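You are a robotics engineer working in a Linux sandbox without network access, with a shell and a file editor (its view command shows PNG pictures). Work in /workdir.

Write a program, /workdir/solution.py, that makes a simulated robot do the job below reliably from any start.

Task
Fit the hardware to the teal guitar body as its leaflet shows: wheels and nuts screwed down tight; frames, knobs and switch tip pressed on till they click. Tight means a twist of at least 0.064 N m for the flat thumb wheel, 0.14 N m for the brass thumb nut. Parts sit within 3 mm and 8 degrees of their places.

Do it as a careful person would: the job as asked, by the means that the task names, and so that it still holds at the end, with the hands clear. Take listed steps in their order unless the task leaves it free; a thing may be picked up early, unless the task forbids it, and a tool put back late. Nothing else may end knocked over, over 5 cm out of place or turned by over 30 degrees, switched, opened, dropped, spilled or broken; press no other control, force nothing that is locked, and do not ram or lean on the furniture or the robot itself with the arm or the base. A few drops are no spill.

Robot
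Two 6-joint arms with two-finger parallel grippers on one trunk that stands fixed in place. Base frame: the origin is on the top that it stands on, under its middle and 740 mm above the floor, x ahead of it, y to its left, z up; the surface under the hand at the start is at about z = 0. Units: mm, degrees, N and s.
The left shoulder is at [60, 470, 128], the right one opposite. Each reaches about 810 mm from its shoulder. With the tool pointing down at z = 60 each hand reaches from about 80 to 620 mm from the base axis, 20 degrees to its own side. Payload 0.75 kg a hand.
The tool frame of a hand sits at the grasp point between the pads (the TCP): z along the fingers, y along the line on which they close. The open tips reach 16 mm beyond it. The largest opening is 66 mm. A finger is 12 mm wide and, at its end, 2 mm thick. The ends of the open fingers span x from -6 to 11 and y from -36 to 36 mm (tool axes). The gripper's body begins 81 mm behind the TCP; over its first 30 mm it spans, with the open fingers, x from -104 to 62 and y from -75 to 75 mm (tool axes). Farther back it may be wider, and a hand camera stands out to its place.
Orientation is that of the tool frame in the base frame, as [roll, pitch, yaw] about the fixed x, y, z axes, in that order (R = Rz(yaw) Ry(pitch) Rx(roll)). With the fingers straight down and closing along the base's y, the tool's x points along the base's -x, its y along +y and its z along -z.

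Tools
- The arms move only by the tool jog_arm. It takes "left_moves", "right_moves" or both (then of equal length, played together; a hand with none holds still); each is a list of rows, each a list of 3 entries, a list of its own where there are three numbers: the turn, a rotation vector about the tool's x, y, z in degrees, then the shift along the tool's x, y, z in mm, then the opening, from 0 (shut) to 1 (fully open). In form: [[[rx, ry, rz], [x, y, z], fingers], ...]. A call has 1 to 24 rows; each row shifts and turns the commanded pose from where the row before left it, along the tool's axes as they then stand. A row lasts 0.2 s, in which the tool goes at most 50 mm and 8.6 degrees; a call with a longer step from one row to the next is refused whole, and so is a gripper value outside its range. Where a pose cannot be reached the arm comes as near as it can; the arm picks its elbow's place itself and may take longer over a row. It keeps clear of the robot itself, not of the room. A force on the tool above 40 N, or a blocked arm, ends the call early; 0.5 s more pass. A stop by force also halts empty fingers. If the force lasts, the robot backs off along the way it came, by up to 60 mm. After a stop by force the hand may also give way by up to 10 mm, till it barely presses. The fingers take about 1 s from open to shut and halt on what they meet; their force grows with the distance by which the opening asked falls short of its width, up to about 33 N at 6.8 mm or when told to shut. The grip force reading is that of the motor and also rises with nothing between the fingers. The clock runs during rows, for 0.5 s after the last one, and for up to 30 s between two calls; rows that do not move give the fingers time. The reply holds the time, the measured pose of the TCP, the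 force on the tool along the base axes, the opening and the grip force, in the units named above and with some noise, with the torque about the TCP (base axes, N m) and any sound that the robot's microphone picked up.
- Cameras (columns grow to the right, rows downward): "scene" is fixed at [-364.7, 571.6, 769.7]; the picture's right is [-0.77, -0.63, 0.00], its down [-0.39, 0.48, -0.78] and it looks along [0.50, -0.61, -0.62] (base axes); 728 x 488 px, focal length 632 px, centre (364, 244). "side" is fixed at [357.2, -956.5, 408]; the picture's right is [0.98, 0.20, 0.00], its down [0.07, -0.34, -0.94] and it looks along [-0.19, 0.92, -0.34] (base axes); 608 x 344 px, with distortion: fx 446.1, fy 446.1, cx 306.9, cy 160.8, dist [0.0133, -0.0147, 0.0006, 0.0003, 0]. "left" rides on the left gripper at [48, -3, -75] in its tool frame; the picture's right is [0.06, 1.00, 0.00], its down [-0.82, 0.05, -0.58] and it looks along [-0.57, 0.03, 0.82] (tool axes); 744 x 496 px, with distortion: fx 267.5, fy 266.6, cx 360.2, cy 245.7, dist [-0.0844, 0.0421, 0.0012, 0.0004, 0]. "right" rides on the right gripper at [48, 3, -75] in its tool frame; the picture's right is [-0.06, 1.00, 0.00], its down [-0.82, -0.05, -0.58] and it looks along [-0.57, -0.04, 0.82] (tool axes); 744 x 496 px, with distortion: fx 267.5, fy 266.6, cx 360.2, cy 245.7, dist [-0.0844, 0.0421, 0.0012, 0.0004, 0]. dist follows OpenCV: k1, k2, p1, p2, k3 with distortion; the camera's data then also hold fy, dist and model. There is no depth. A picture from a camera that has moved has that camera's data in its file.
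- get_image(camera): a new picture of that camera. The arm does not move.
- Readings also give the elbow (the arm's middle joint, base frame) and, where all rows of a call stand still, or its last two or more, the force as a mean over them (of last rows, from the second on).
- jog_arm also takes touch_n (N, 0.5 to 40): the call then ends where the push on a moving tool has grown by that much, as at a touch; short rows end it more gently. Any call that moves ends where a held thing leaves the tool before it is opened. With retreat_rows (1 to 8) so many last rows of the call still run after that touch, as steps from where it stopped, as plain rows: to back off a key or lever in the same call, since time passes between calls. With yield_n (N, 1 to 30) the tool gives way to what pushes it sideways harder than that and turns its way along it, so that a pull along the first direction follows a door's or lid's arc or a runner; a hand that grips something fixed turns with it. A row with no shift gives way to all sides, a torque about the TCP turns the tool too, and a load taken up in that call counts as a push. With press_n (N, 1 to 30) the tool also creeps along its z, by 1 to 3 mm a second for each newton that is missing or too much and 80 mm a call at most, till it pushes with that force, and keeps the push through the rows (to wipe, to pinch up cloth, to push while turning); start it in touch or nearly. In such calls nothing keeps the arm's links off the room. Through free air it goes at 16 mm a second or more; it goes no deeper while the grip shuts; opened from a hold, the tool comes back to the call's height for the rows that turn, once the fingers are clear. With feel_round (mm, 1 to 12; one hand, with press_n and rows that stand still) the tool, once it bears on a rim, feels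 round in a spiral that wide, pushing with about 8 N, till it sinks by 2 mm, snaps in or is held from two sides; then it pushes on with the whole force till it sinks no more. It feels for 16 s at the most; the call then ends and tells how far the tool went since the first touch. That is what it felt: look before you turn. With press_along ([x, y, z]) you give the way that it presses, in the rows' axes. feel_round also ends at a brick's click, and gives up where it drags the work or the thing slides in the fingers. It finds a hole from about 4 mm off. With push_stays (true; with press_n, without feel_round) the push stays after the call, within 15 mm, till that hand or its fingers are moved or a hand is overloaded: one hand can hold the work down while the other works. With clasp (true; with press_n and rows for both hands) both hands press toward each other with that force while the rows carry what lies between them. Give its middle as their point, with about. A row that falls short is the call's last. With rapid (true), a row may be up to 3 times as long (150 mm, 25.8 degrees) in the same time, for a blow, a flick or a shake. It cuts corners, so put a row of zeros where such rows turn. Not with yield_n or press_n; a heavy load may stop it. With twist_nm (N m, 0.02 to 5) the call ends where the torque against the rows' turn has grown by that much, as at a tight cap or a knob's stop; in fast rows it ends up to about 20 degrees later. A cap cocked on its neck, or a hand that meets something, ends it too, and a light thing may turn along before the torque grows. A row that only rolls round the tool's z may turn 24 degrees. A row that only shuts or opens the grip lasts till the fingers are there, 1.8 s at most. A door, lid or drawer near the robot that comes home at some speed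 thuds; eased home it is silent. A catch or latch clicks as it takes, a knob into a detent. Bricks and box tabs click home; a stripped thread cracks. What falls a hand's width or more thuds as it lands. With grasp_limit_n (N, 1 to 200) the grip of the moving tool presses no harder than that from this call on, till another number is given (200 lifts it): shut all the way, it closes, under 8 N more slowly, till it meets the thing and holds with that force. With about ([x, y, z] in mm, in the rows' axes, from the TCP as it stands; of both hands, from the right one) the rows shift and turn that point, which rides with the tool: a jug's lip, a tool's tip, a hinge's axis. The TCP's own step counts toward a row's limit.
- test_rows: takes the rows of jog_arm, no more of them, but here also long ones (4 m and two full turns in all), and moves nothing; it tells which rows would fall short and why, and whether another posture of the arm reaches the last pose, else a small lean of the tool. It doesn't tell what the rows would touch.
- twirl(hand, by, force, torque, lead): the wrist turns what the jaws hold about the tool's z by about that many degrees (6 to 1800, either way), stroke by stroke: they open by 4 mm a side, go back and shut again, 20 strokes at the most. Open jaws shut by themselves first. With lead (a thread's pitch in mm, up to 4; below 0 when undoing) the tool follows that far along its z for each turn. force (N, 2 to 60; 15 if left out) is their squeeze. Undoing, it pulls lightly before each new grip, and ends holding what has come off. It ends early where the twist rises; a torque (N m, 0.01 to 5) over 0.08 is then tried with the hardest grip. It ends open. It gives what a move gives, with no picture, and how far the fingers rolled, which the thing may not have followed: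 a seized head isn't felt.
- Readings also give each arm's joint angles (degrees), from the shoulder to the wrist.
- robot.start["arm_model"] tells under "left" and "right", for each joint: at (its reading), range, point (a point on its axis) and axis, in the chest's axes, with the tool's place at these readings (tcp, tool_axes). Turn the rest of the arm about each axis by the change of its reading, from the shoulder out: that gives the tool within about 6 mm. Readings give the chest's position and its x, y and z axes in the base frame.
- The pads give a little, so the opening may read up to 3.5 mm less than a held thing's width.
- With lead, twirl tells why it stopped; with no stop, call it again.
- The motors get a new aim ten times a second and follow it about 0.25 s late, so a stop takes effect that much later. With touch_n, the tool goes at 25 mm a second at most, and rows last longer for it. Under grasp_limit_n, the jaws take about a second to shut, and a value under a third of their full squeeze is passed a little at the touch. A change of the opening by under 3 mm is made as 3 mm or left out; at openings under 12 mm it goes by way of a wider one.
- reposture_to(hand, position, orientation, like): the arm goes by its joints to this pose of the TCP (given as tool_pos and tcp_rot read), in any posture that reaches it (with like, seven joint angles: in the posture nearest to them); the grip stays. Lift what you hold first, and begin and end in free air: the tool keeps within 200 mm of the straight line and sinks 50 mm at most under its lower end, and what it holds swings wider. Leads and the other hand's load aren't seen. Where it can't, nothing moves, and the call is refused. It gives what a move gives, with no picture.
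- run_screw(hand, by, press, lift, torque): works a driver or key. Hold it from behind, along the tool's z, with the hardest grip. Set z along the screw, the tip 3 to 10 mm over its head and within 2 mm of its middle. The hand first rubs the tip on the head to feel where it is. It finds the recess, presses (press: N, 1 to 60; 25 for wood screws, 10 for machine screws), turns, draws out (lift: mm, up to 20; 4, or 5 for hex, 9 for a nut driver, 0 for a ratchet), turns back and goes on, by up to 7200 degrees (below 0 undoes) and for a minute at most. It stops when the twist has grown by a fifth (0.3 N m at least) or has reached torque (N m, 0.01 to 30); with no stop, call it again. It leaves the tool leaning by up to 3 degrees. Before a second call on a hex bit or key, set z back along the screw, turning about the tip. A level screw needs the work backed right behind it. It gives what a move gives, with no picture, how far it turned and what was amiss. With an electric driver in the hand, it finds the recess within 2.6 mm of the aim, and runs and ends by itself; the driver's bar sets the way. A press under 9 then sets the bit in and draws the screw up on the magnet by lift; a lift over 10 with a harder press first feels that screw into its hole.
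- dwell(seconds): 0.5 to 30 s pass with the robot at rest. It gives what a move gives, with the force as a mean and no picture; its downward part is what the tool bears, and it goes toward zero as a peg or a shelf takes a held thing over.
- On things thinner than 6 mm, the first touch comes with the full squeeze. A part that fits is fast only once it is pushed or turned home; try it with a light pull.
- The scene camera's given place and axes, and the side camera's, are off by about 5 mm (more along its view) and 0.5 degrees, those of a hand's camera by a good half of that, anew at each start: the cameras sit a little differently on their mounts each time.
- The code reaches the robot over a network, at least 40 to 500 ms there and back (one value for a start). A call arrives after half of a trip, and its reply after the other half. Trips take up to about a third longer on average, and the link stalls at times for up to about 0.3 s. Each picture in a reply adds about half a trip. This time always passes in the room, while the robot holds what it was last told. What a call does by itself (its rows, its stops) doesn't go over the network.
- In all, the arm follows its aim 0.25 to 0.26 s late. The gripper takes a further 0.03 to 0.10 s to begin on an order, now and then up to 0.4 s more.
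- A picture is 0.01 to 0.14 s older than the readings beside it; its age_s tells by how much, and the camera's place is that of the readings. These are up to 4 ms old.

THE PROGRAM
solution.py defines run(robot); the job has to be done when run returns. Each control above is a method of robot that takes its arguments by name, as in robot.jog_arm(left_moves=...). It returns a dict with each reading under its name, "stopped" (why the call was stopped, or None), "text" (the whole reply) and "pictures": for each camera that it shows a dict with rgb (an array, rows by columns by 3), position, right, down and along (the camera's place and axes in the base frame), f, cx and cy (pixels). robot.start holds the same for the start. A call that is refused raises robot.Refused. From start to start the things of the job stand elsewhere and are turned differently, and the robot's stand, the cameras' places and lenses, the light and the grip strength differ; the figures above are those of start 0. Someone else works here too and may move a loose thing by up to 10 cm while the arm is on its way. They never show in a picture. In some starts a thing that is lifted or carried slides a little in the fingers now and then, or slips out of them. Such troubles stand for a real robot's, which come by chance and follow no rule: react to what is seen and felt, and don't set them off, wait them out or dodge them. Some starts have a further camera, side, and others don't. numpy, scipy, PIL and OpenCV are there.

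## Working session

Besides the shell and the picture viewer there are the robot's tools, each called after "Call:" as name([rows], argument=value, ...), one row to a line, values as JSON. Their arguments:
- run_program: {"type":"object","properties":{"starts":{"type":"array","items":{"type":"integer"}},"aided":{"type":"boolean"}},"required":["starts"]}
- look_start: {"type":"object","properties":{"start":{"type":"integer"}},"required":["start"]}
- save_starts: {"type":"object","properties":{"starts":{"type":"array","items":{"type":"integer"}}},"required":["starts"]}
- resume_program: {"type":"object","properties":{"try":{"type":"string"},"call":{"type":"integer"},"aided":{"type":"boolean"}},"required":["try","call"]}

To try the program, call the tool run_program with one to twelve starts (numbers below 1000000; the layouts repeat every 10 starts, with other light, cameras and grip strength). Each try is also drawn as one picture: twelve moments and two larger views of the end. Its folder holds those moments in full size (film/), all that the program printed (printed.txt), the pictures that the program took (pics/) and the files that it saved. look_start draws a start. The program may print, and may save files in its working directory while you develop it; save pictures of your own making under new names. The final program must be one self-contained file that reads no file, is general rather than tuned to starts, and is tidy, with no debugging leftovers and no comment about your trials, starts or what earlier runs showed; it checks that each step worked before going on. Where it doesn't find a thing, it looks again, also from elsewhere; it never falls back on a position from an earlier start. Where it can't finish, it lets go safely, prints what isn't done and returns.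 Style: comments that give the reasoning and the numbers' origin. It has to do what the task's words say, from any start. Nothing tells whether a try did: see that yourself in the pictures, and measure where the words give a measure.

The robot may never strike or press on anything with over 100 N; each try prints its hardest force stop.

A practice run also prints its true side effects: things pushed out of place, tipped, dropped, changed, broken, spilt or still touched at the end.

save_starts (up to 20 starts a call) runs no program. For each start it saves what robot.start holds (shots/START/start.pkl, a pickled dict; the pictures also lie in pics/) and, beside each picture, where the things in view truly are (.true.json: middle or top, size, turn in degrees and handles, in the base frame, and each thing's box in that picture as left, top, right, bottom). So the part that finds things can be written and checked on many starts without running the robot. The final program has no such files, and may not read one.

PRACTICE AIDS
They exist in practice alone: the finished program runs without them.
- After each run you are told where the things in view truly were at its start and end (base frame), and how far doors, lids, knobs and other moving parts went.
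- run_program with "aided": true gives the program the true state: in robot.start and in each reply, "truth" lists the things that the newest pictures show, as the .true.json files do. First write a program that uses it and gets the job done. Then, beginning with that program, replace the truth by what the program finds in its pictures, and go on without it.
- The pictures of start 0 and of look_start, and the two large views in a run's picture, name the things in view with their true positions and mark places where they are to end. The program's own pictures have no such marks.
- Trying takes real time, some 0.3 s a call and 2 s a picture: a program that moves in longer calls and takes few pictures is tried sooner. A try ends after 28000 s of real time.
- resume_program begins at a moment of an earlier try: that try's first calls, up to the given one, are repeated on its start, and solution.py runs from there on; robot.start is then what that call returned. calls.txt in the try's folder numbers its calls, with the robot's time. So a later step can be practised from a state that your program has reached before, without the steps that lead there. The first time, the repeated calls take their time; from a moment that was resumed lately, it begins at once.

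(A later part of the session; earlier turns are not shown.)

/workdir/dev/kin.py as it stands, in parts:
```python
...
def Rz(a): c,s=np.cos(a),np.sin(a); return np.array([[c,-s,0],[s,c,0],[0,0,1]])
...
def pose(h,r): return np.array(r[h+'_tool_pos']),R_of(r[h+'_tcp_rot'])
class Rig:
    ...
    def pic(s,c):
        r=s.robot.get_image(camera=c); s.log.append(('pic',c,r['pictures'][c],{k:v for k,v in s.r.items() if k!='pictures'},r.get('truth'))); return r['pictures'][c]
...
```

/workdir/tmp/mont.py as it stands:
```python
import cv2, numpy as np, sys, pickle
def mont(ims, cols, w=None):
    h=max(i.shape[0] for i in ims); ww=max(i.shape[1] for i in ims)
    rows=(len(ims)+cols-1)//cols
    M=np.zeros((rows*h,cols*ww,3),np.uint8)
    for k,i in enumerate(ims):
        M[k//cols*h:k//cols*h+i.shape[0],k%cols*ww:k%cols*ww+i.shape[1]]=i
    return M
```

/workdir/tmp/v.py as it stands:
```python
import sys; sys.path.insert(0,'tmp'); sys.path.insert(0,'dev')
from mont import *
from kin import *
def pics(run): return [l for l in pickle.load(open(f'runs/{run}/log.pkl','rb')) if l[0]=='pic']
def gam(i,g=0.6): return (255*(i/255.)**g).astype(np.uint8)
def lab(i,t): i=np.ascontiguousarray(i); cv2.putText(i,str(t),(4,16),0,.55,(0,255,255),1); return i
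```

View /workdir/tmp/b.png

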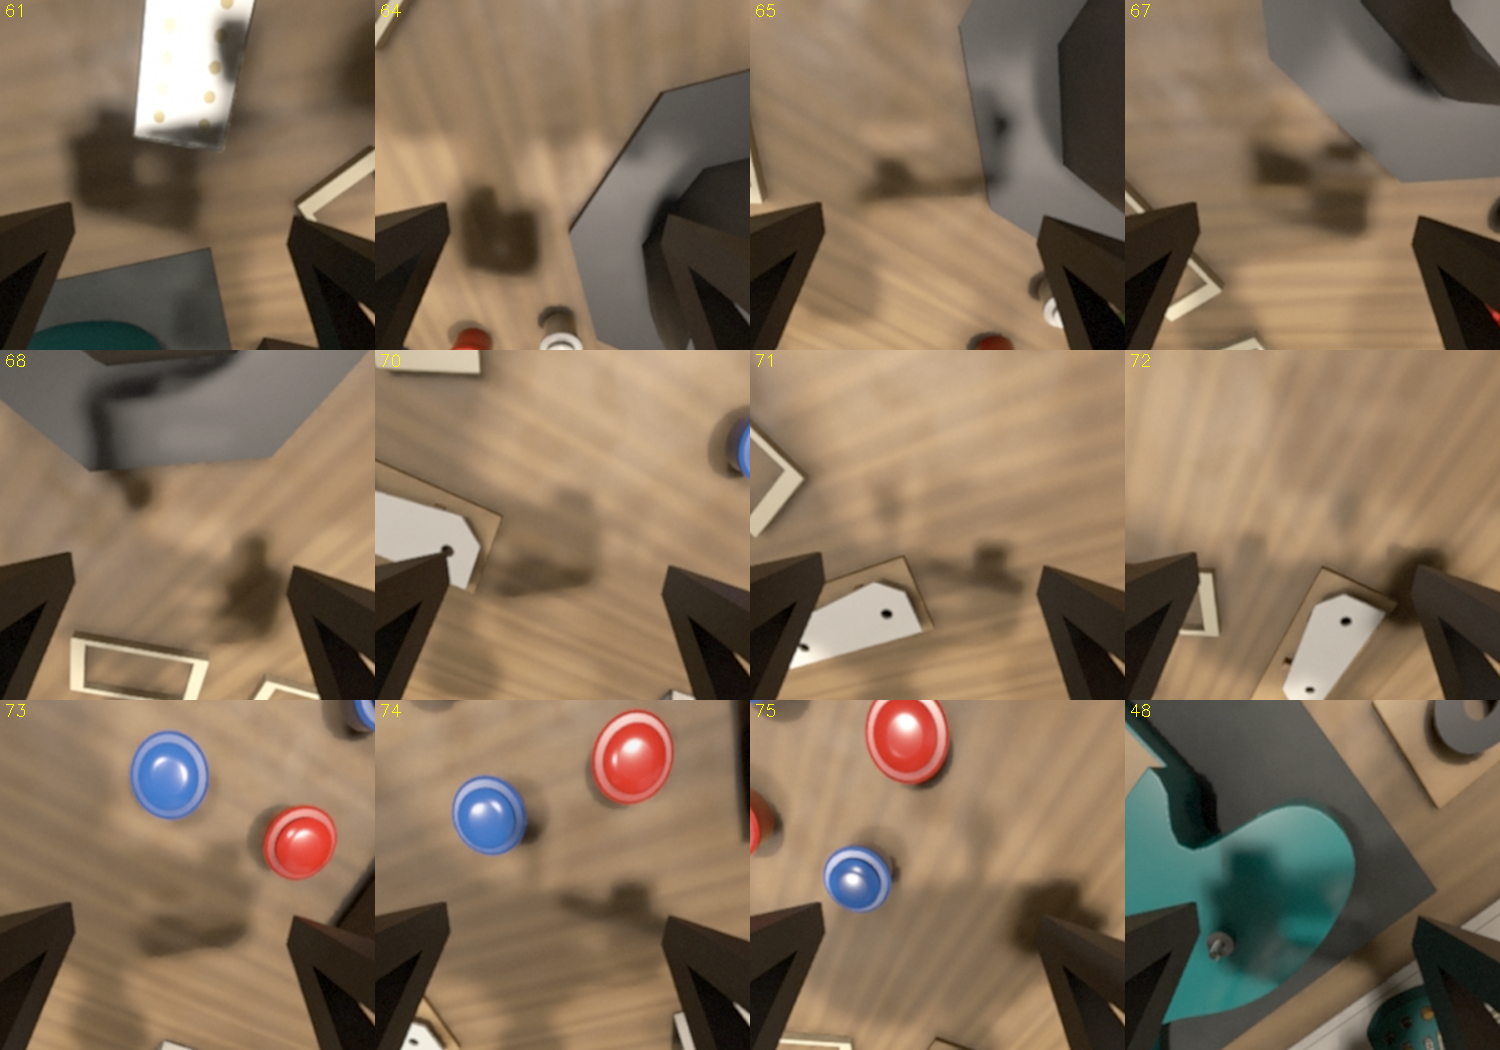

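View /workdir/tmp/a.png

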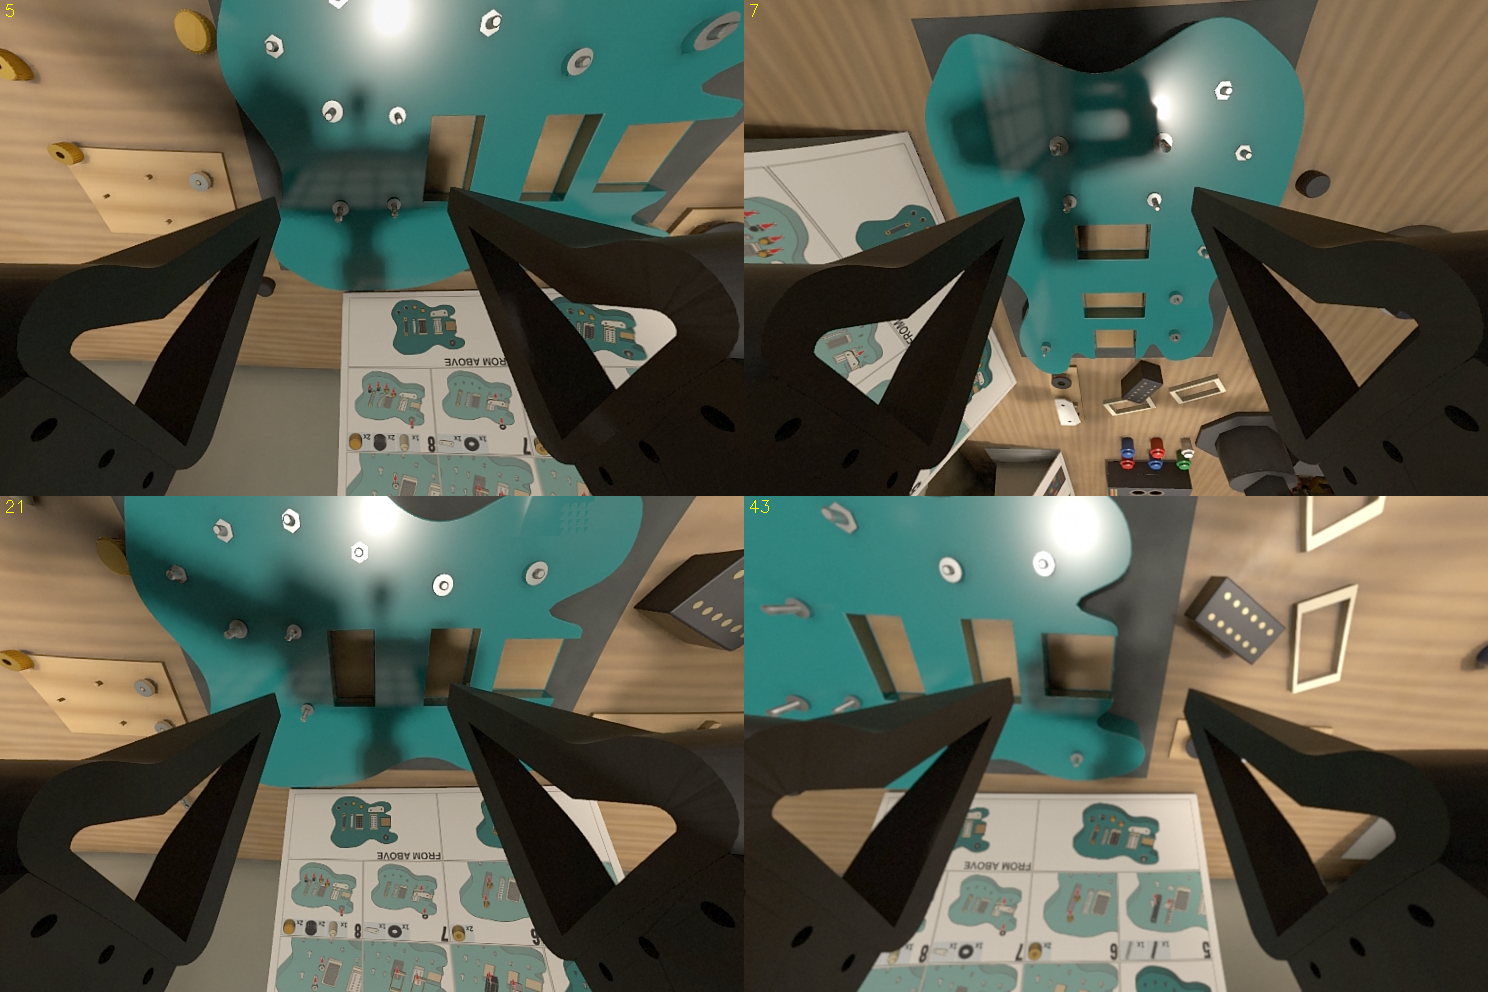

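```bash
cd /workdir; cat > dev/cam.py <<'E'
K=dict(f=267.5,fy=266.6,cx=360.2,cy=245.7,dist=[-0.0844,0.0421,0.0012,0.0004,0])
def proj(P,c=K):
    z=np.maximum(P[...,2],1e-3);x=P[...,0]/z;y=P[...,1]/z;k1,k2,p1,p2,k3=c['dist'];r=x*x+y*y;s=1+r*(k1+r*(k2+r*k3))
    return np.stack([c['f']*(x*s+2*p1*x*y+p2*(r+2*x*x))+c['cx'],c['fy']*(y*s+p1*(r+2*y*y)+2*p2*x*y)+c['cy']],-1)
def rays(uv,c=K):
    M=np.array([[c['f'],0,c['cx']],[0,c['fy'],c['cy']],[0,0,1]])
    n=cv2.undistortPointsIter(np.array(uv,float).reshape(-1,1,2),M,np.array(c['dist'],float),None,None,(3,50,1e-9)).reshape(-1,2)
    return np.c_[n,np.ones(len(n))]
def HT(R=np.eye(3),p=(0,0,0)):
    T=np.eye(4);T[:3,:3]=R;T[:3,3]=p;return T
def camT(p):
    U,_,V=np.linalg.svd(np.array([p['right'],p['down'],p['along']]).T);return HT(U@V,p['position'])
def app(T,X): return np.asarray(X,float)@T[:3,:3].T+T[:3,3]
inv=np.linalg.inv
def ex(v): return HT(Rot.from_rotvec(v[3:]).as_matrix(),v[:3])
def lg(T): return np.r_[T[:3,3],Rot.from_matrix(T[:3,:3]).as_rotvec()]
E
cat >> tmp/v.py <<'E'
exec(open('dev/cam.py').read())
E
cat > tmp/ba0.py <<'E'
from v import *
from scipy.optimize import least_squares
L=pics('006_start0')
O={21:dict(p4=(176,78),p3=(222,34),p2=(290,24),p1=(359,56),gA=(443,89),gB=(537,77),tn=(235,133),bn=(293,136),bf=(307,215),c1=(329,134),c2=(374,133),c3=(375,209),c4=(332,209),n1=(431,133),n2=(480,131),n3=(467,209),n4=(424,209),k1=(507,143),k4=(492,201)),
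5:dict(p4=(274,46),p1=(490,22),gA=(580,62),gB=(718,31),tn=(332,111),tf=(340,209),bn=(398,116),bf=(394,205),c1=(431,116),c2=(485,115),c4=(423,201),n1=(547,116),n2=(603,114),n3=(563,201),n4=(520,201),k1=(627,125),k4=(594,191)),
7:dict(p4=(480,90),p3=(500,153),tn=(419,143),tf=(315,147),bn=(411,201),bf=(325,202),c1=(408,224),c4=(331,225),c3=(335,259),c2=(404,258),n1=(402,292),n4=(339,293),n3=(341,318),n2=(400,317),gA=(432,298),gB=(431,336),sw=(302,349)),
43:dict(p1=(95,21),gA=(206,73),gB=(299,67),bn=(29,112),tf=(44,210),bf=(100,208),c1=(102,118),c2=(152,120),c4=(146,203),n1=(217,123),n2=(270,125),n3=(277,207),sw=(332,263),k1=(298,137),k4=(303,201))}
names=sorted({k for o in O.values() for k in o}); C={i:camT(L[i][2]) for i in O}
X0=[]
for n in names:
    i=[i for i in O if n in O[i]][0]; d=C[i][:3,:3]@rays(O[i][n])[0]; X0.append((C[i][:3,3]+d*(45-C[i][2,3])/d[2])[:2])
def res(x):
    X=x[24:].reshape(-1,2);r=[]
    for k,i in enumerate(O):
        T=C[i]@ex(x[6*k:6*k+6]); r+=list(x[6*k:6*k+6]/[5,5,5,.08,.08,.08])
        for n,uv in O[i].items():
            r+=list((proj(app(inv(T),[*X[names.index(n)],45+(0 if n[0] in 'cnk' else 2)]))-uv)/1.5)
    return np.array(r)
s=least_squares(res,np.r_[np.zeros(24),np.ravel(X0)],loss='soft_l1');x=s.x
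print(np.std(s.fun)); print(x[:24].reshape(4,6)*[1,1,1,57.3,57.3,57.3])
X=dict(zip(names,x[24:].reshape(-1,2)))
o=np.mean([X['c%d'%i] for i in(1,2,3,4)],0);e=np.mean([X['n%d'%i] for i in(1,2,3,4)],0)-o;a=np.arctan2(-e[0],e[1]);B=HT(Rz(a),[*o,45]);print(o,a/D)
print({n:app(inv(B),[*X[n],45])[:2].round(1).tolist() for n in names})
pickle.dump((B,{i:inv(B)@C[i]@ex(x[6*k:6*k+6]) for k,i in enumerate(O)},{n:app(inv(B),[*X[n],45]) for n in names}),open('tmp/ba0.pkl','wb'))
ims=[]
for i,n in ((8,'tn'),(8,'bn'),(9,'bf'),(9,'tf'),(12,'bf'),(12,'tf'),(13,'p2'),(13,'p1'),(14,'p3'),(16,'p4'),(14,'gA'),(19,'gA'),(19,'gB'),(47,'sw'),(49,'sw'),(21,'tn')):
    u,v=proj(app(inv(camT(L[i][2])),[*X[n],50])).astype(int)
    im=cv2.getRectSubPix(np.ascontiguousarray(L[i][2]['rgb'][...,::-1]),(90,90),(int(u),int(v)))
    ims.append(lab(gam(cv2.resize(im,None,fx=3,fy=3,interpolation=cv2.INTER_CUBIC),.7),f'{i}{n}'))
cv2.imwrite('tmp/a.png',mont(ims,6))
E
PYTHONPATH=tmp python3 tmp/ba0.py
```

```text
Traceback (most recent call last):
  File "/workdir/tmp/ba0.py", line 1, in <module>
    from v import *
  File "/workdir/tmp/v.py", line 2, in <module>
    from mont import *
  File "/workdir/tmp/mont.py", line 1, in <module>
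    import cv2, numpy as np, sys, pickle
ModuleNotFoundError: No module named 'cv2'
```

View /workdir/tmp/a.png

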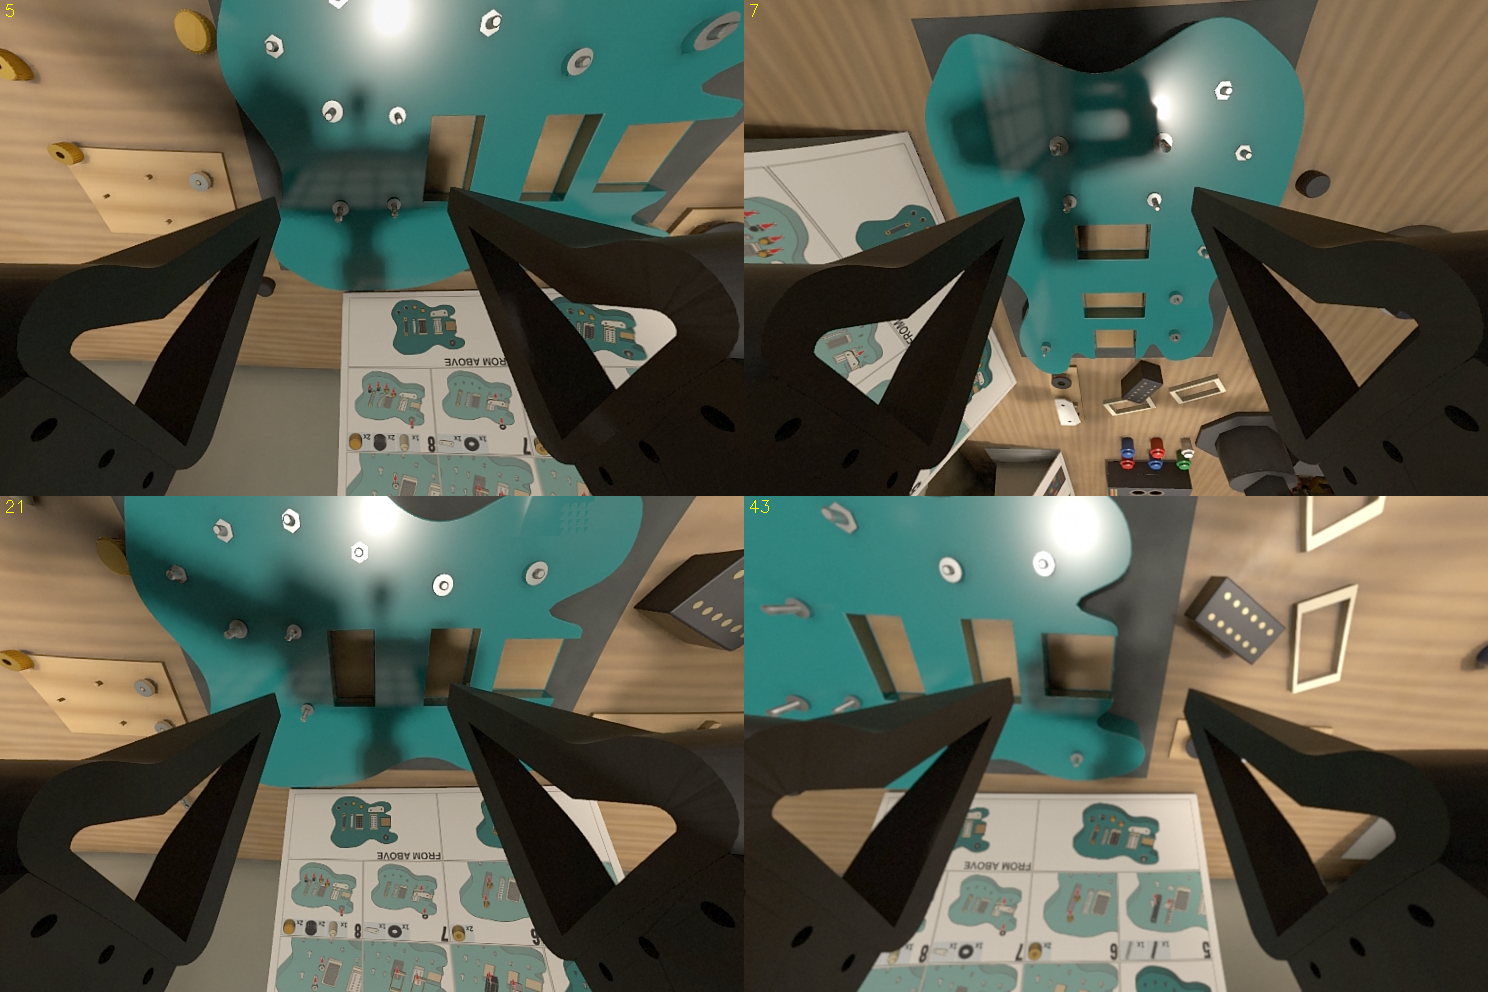

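```bash
cd /workdir; python3 tmp/ba0.py
```

```text
1.3839045385879805
[[-2.91 -0.25  0.92 -0.99  0.37 -1.23]
 [ 0.54 -4.66  0.37 -1.88 -0.12 -2.04]
 [-0.11  2.35  1.58  1.26 -0.39 -1.91]
 [-0.77  7.56 -2.59  2.5   1.52  1.25]]
[336.95 -53.46] -0.2797827178110578
{'bf': [38.2, -45.7], 'bn': [-35.6, -46.6], 'c1': [-34.5, -18.2], 'c2': [-35.0, 18.8], 'c3': [34.7, 19.2], 'c4': [34.9, -19.8], 'gA': [-67.1, 69.7], 'gB': [-74.0, 135.5], 'k1': [-26.7, 126.5], 'k4': [26.3, 128.3], 'n1': [-34.5, 64.8], 'n2': [-35.0, 104.2], 'n3': [34.7, 105.3], 'n4': [34.8, 66.0], 'p1': [-88.1, 8.7], 'p2': [-107.7, -36.8], 'p3': [-104.3, -84.7], 'p4': [-80.2, -128.6], 'sw': [91.4, 155.2], 'tf': [41.8, -92.6], 'tn': [-39.5, -93.6]}
```

View /workdir/tmp/a.png

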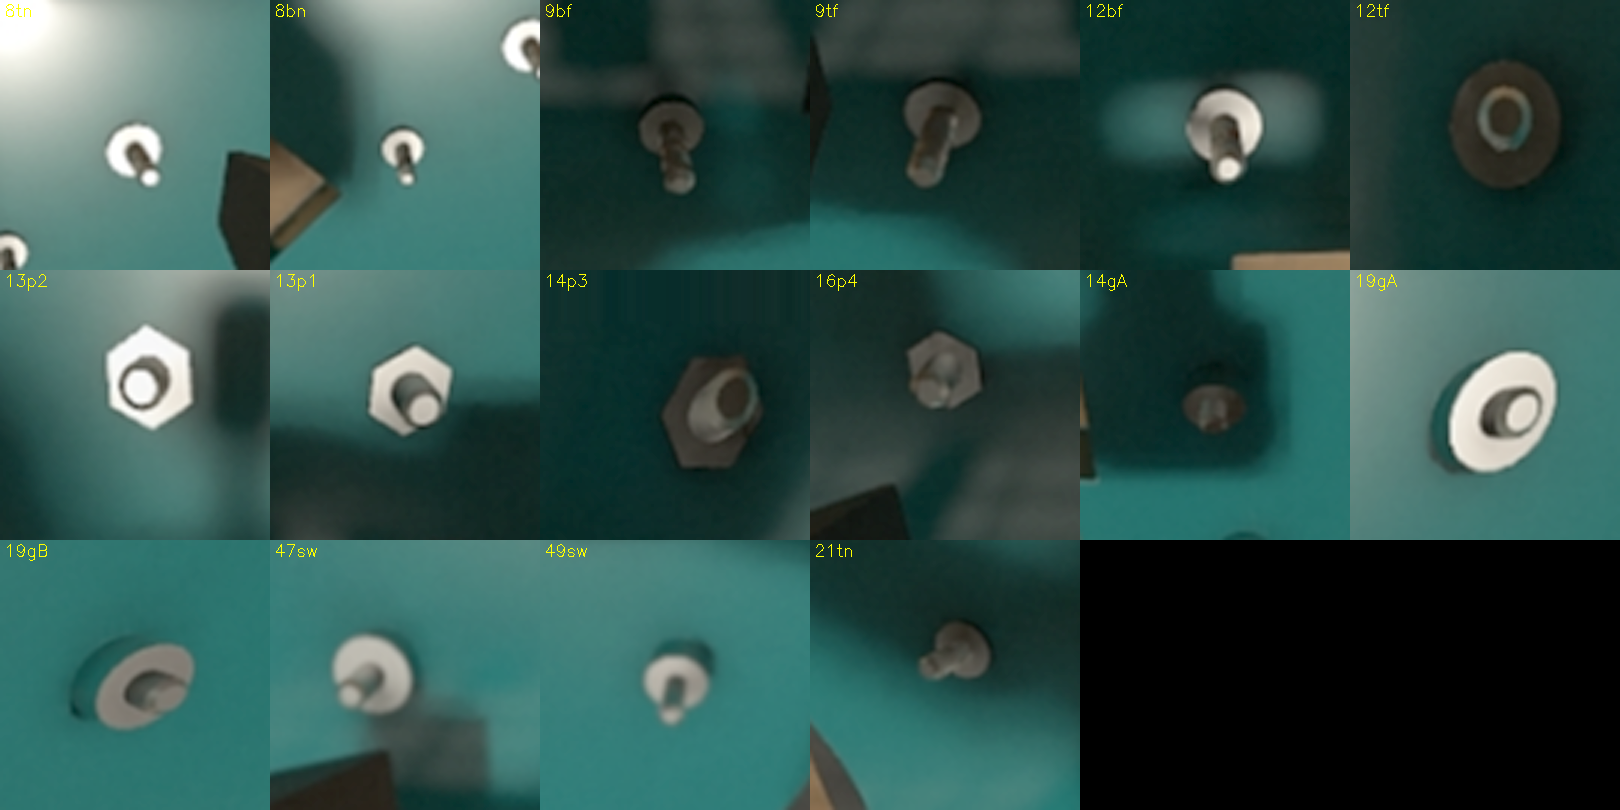

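```bash
cd /workdir
cat > tmp/mosaic.py <<'E'
from v import *
L=pics('006_start0'); B,Ts,X=pickle.load(open('tmp/ba0.pkl','rb'))
xs=np.arange(-170,170,.5);ys=np.arange(-210,220,.5)
G=np.stack(np.meshgrid(xs,ys,indexing='ij'),-1);G=np.concatenate([G,np.zeros(G.shape[:2]+(1,))],-1)
ims=[]
for i in (5,7,21,43):
    P=app(inv(Ts[i]),G);uv=proj(P).astype(np.float32);uv[(P[...,2]<10)|(np.hypot(P[...,0],P[...,1])>1.7*P[...,2])]=-9
    im=gam(cv2.remap(L[i][2]['rgb'][...,::-1],uv[...,0],uv[...,1],1),.7)
    for a in range(-200,220,20):
        cv2.line(im,(2*(a+210),0),(2*(a+210),680),(0,0,255) if a%100==0 else (90,90,90),1); cv2.line(im,(0,2*(a+170)),(860,2*(a+170)),(0,0,255) if a%100==0 else (90,90,90),1)
    ims.append(im)
cv2.imwrite('tmp/a.png',mont(ims,2))
E
python3 tmp/mosaic.py
```

```text
(no output)
```

View /workdir/tmp/a.png

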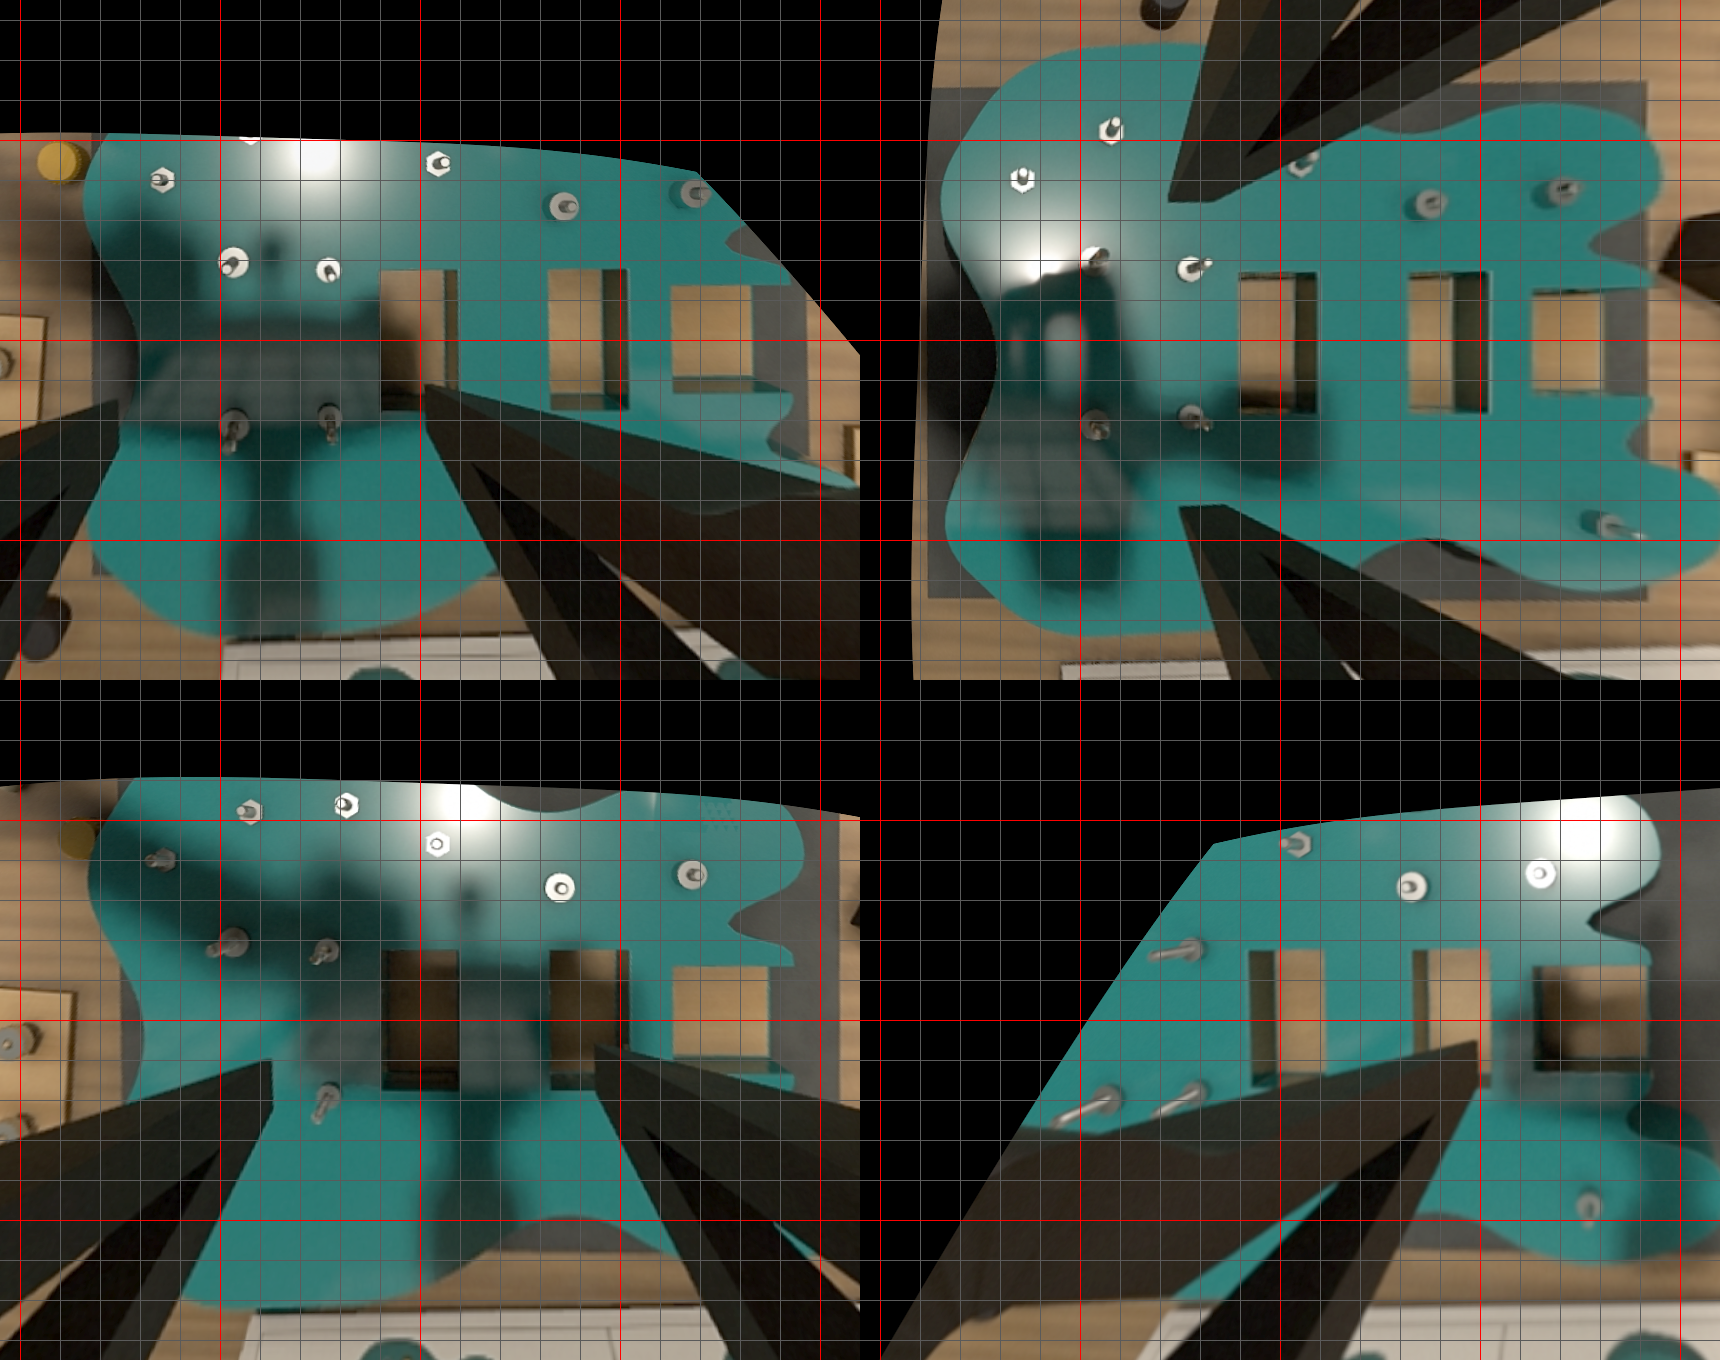

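```bash
cd /workdir; cat > tmp/fing.py <<'E'
from v import *
from scipy.optimize import least_squares
L=pics('006_start0')
# nominal mounts
def mount(p,r,h):
    return inv(HT(*pose(h,r)[::-1]))@camT(p)
V=[];M={'left':[],'right':[]}
for s in range(20):
    d=pickle.load(open(f'shots/{s}/start.pkl','rb'))
    for h in M:
        M[h].append(lg(mount(d['pictures'][h],d,h))); V.append(((s,h),d['pictures'][h]['rgb'],66.))
for h in M: print(h,np.mean(M[h],0).round(4).tolist(),np.std(M[h],0)); M[h]=ex(np.mean(M[h],0)); print(M[h].round(4).tolist())
for i in (0,1,2,3,38,39,40,41): h=L[i][1];V.append(((0,h),L[i][2]['rgb'],L[i][3][h+'_width'])); print(L[i][3][h+'_width'],end=' ')
pickle.dump((V,M),open('tmp/fv.pkl','wb'))
obs={'A':[(66,-1,274,197),(66,1,453,187),(33,-1,317,194),(33,1,407,189)],'B':[(66,-1,279,219),(66,1,448,209),(33,-1,321,216),(33,1,405,211)],
'C':[(66,-1,212,445),(66,1,544,441),(33,-1,271,443),(33,1,466,440)],'H1':[(66,-1,163,317),(66,1,573,302),(33,-1,238,318),(33,1,483,307)],
'T1':[(66,-1,259,238),(66,1,470,227),(33,-1,305,236),(33,1,420,231)],'T2':[(66,-1,186,447),(66,1,565,440),(33,-1,257,446),(33,1,481,443)],
'H4':[(66,-1,68,353),(66,1,679,335),(33,-1,184,350)],'O':[(66,-1,15,345),(66,1,742,325),(33,-1,155,340),(33,1,570,325)],'Z':[(19.1,-1,58,340),(19.1,1,686,325),(0,-1,145,335),(0,1,582,325)]}
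n=list(obs)
def res(x):
    T=inv(HT(p=x[:3])@M['right']);r=list(x[:3]/3)
    for k,a in enumerate(n):
        P=x[3+3*k:6+3*k]
        for w,s,u,v in obs[a]: r+=list(proj(app(T,[P[0],s*(P[1]+w/2),P[2]]))-[u,v])
    return np.array(r)
s=least_squares(res,np.r_[0,0,0,[5,5,-20]*len(n)]);print(s.x[:3],np.std(s.fun));print(dict(zip(n,s.x[3:].reshape(-1,3).round(1).tolist())))
E
python3 tmp/fing.py
```

```text
left [47.6864, -2.8532, -75.1062, -0.49, -0.4618, 1.4597] [0.64 0.59 0.24 0.   0.   0.  ]
[[0.0596, -0.8167, -0.574, 47.6864], [0.9982, 0.0489, 0.0342, -2.8532], [0.0001, -0.5751, 0.8181, -75.1062], [0.0, 0.0, 0.0, 1.0]]
right [47.5897, 2.893, -75.7605, -0.4688, -0.4977, 1.5747] [0.37 0.37 0.15 0.   0.   0.  ]
[[-0.06, -0.8168, -0.5737, 47.5897], [0.9982, -0.0491, -0.0344, 2.893], [-0.0001, -0.5748, 0.8183, -75.7605], [0.0, 0.0, 0.0, 1.0]]
66.0 50.0 33.0 19.0 66.0 50.0 33.0 19.0 [ 0.   -1.02  0.  ] 1.714370446885235
{'A': [7.8, 0.1, 15.6], 'B': [-0.9, -0.4, 14.7], 'C': [-26.1, 6.7, -52.6], 'H1': [9.0, 6.5, -42.4], 'T1': [-0.2, 2.7, -0.3], 'T2': [-17.9, 7.0, -55.5], 'H4': [17.0, 7.8, -55.0], 'O': [22.2, 7.7, -57.1], 'Z': [24.6, 23.3, -58.7]}
```

```bash
cd /workdir; cat > dev/eng.py <<'E'
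class Pic:
    def __init__(s,p):
        s.rgb=p['rgb']; s.lens=p; s.T=camT(p); f=s.rgb.astype(np.float32)
        s.fine=cv2.GaussianBlur(f,(0,0),0.7); s.wide=cv2.GaussianBlur(f,(0,0),3.0); s.h,s.w=f.shape[:2]
        s.free=np.ones((s.h,s.w),np.uint8); s._ori=None
    def px(s,P): return proj(P,s.lens)
    def sees(s,P,uv,m=4):
        ok=(P[...,2]>15)&(np.hypot(P[...,0],P[...,1])<1.75*P[...,2])&(uv[...,0]>m)&(uv[...,0]<s.w-1-m)&(uv[...,1]>m)&(uv[...,1]<s.h-1-m)
        return ok&(s.free[np.clip(uv[...,1],0,s.h-1).astype(int),np.clip(uv[...,0],0,s.w-1).astype(int)]>0)
    def edges(s,uv,n,reach):
        """offset of best edge along n, strength"""
        o=np.arange(-reach-1.5,reach+1.51,0.5); t=np.c_[-n[:,1],n[:,0]]
        g=uv[:,None]+o[None,:,None]*n[:,None]
        def take(im,g): g=g.astype(np.float32); return cv2.remap(im,g[...,0],g[...,1],cv2.INTER_LINEAR,borderMode=cv2.BORDER_REPLICATE)
        F=(take(s.fine,g)+take(s.fine,g+t[:,None])+take(s.fine,g-t[:,None]))/3; W=take(s.wide,g)
        dF=np.linalg.norm(F[:,4:]-F[:,:-4],axis=2)/2; dW=np.linalg.norm(W[:,4:]-W[:,:-4],axis=2)/2; o=o[2:-2]
        st=(dF-dW)/(np.minimum(W[:,2:-2].mean(2),70)+12)
        pk=(dF[:,1:-1]>=dF[:,:-2])&(dF[:,1:-1]>=dF[:,2:])
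        sc=pk*(st[:,1:-1]/(np.abs(st[:,1:-1])+0.08))*np.exp(-0.5*(o[1:-1]/(0.8*reach))**2)
        k=sc.argmax(1)+1; i=np.arange(len(k)); a,b,c=dF[i,k-1],dF[i,k],dF[i,k+1]
        return o[k]+0.25*(a-c)/np.minimum(a-2*b+c,-1e-6)*pk[i,k-1],np.maximum(st[i,k],0)*pk[i,k-1]
def normals(pic,P,Tn):
    uv=pic.px(P); t=pic.px(P+0.2*Tn)-uv; t/=np.linalg.norm(t,axis=1)[:,None]+1e-9
    return uv,np.c_[t[:,1],-t[:,0]]
def seg(a,b,step=2.,trim=1.):
    a,b=np.array(a,float),np.array(b,float);l=np.linalg.norm(b-a);n=max(1,int((l-2*trim)/step)+1);t=(b-a)/l
    u=np.linspace(trim,l-trim,n) if n>1 else np.array([l/2])
    return a+u[:,None]*t,np.tile(t,(n,1))
E
cat > tmp/fing2.py <<'E'
from v import *
exec(open('dev/eng.py').read())
from scipy.optimize import least_squares
from scipy.sparse import lil_matrix
V,M=pickle.load(open('tmp/fv.pkl','rb'))
# segments (right finger; y from inner tip face)
S=np.array([[7.8,0,15.6,-0.9,0,15.2],[-0.9,0,15.2,-26.1,6.7,-52.6],[7.8,1.5,15.6,12,16,-35],[9,6.5,-42.4,4.5,4.5,-18],[9.5,6.5,-43,15,7.5,-51],[13,7.8,-56.5,-4,7.5,-56],[22,12,-52,22,23,-52]],float)
L=pics('006_start0')
def samples(S,w):
    P=[];Tn=[];I=[]
    for k,s in enumerate(S):
        u=np.linspace(.12,.88,[5,16,12,6,5,6,5][k]);d=s[3:]-s[:3]
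        for sg in(-1,1):
            P.append((s[:3]+u[:,None]*d+[0,w/2,0])*[1,sg,1]);Tn.append(np.tile(d*[1,sg,1]/np.linalg.norm(d),(len(u),1)));I+=[k]*len(u)
    return np.vstack(P),np.vstack(Tn),np.array(I)
ims=[]
for i in (1,41,42,43):
    (s,h),rgb,w=V[i];T=inv(HT(p=[0,-1,0])@M[h]);im=gam(rgb[...,::-1],.5).copy()
    for u in proj(app(T,samples(S,w)[0])): cv2.circle(im,tuple(u.round().astype(int)),1,(0,0,255),-1)
    ims.append(im[150:])
cv2.imwrite('tmp/a.png',mont(ims,2))
E
python3 tmp/fing2.py
```

```text
(no output)
```

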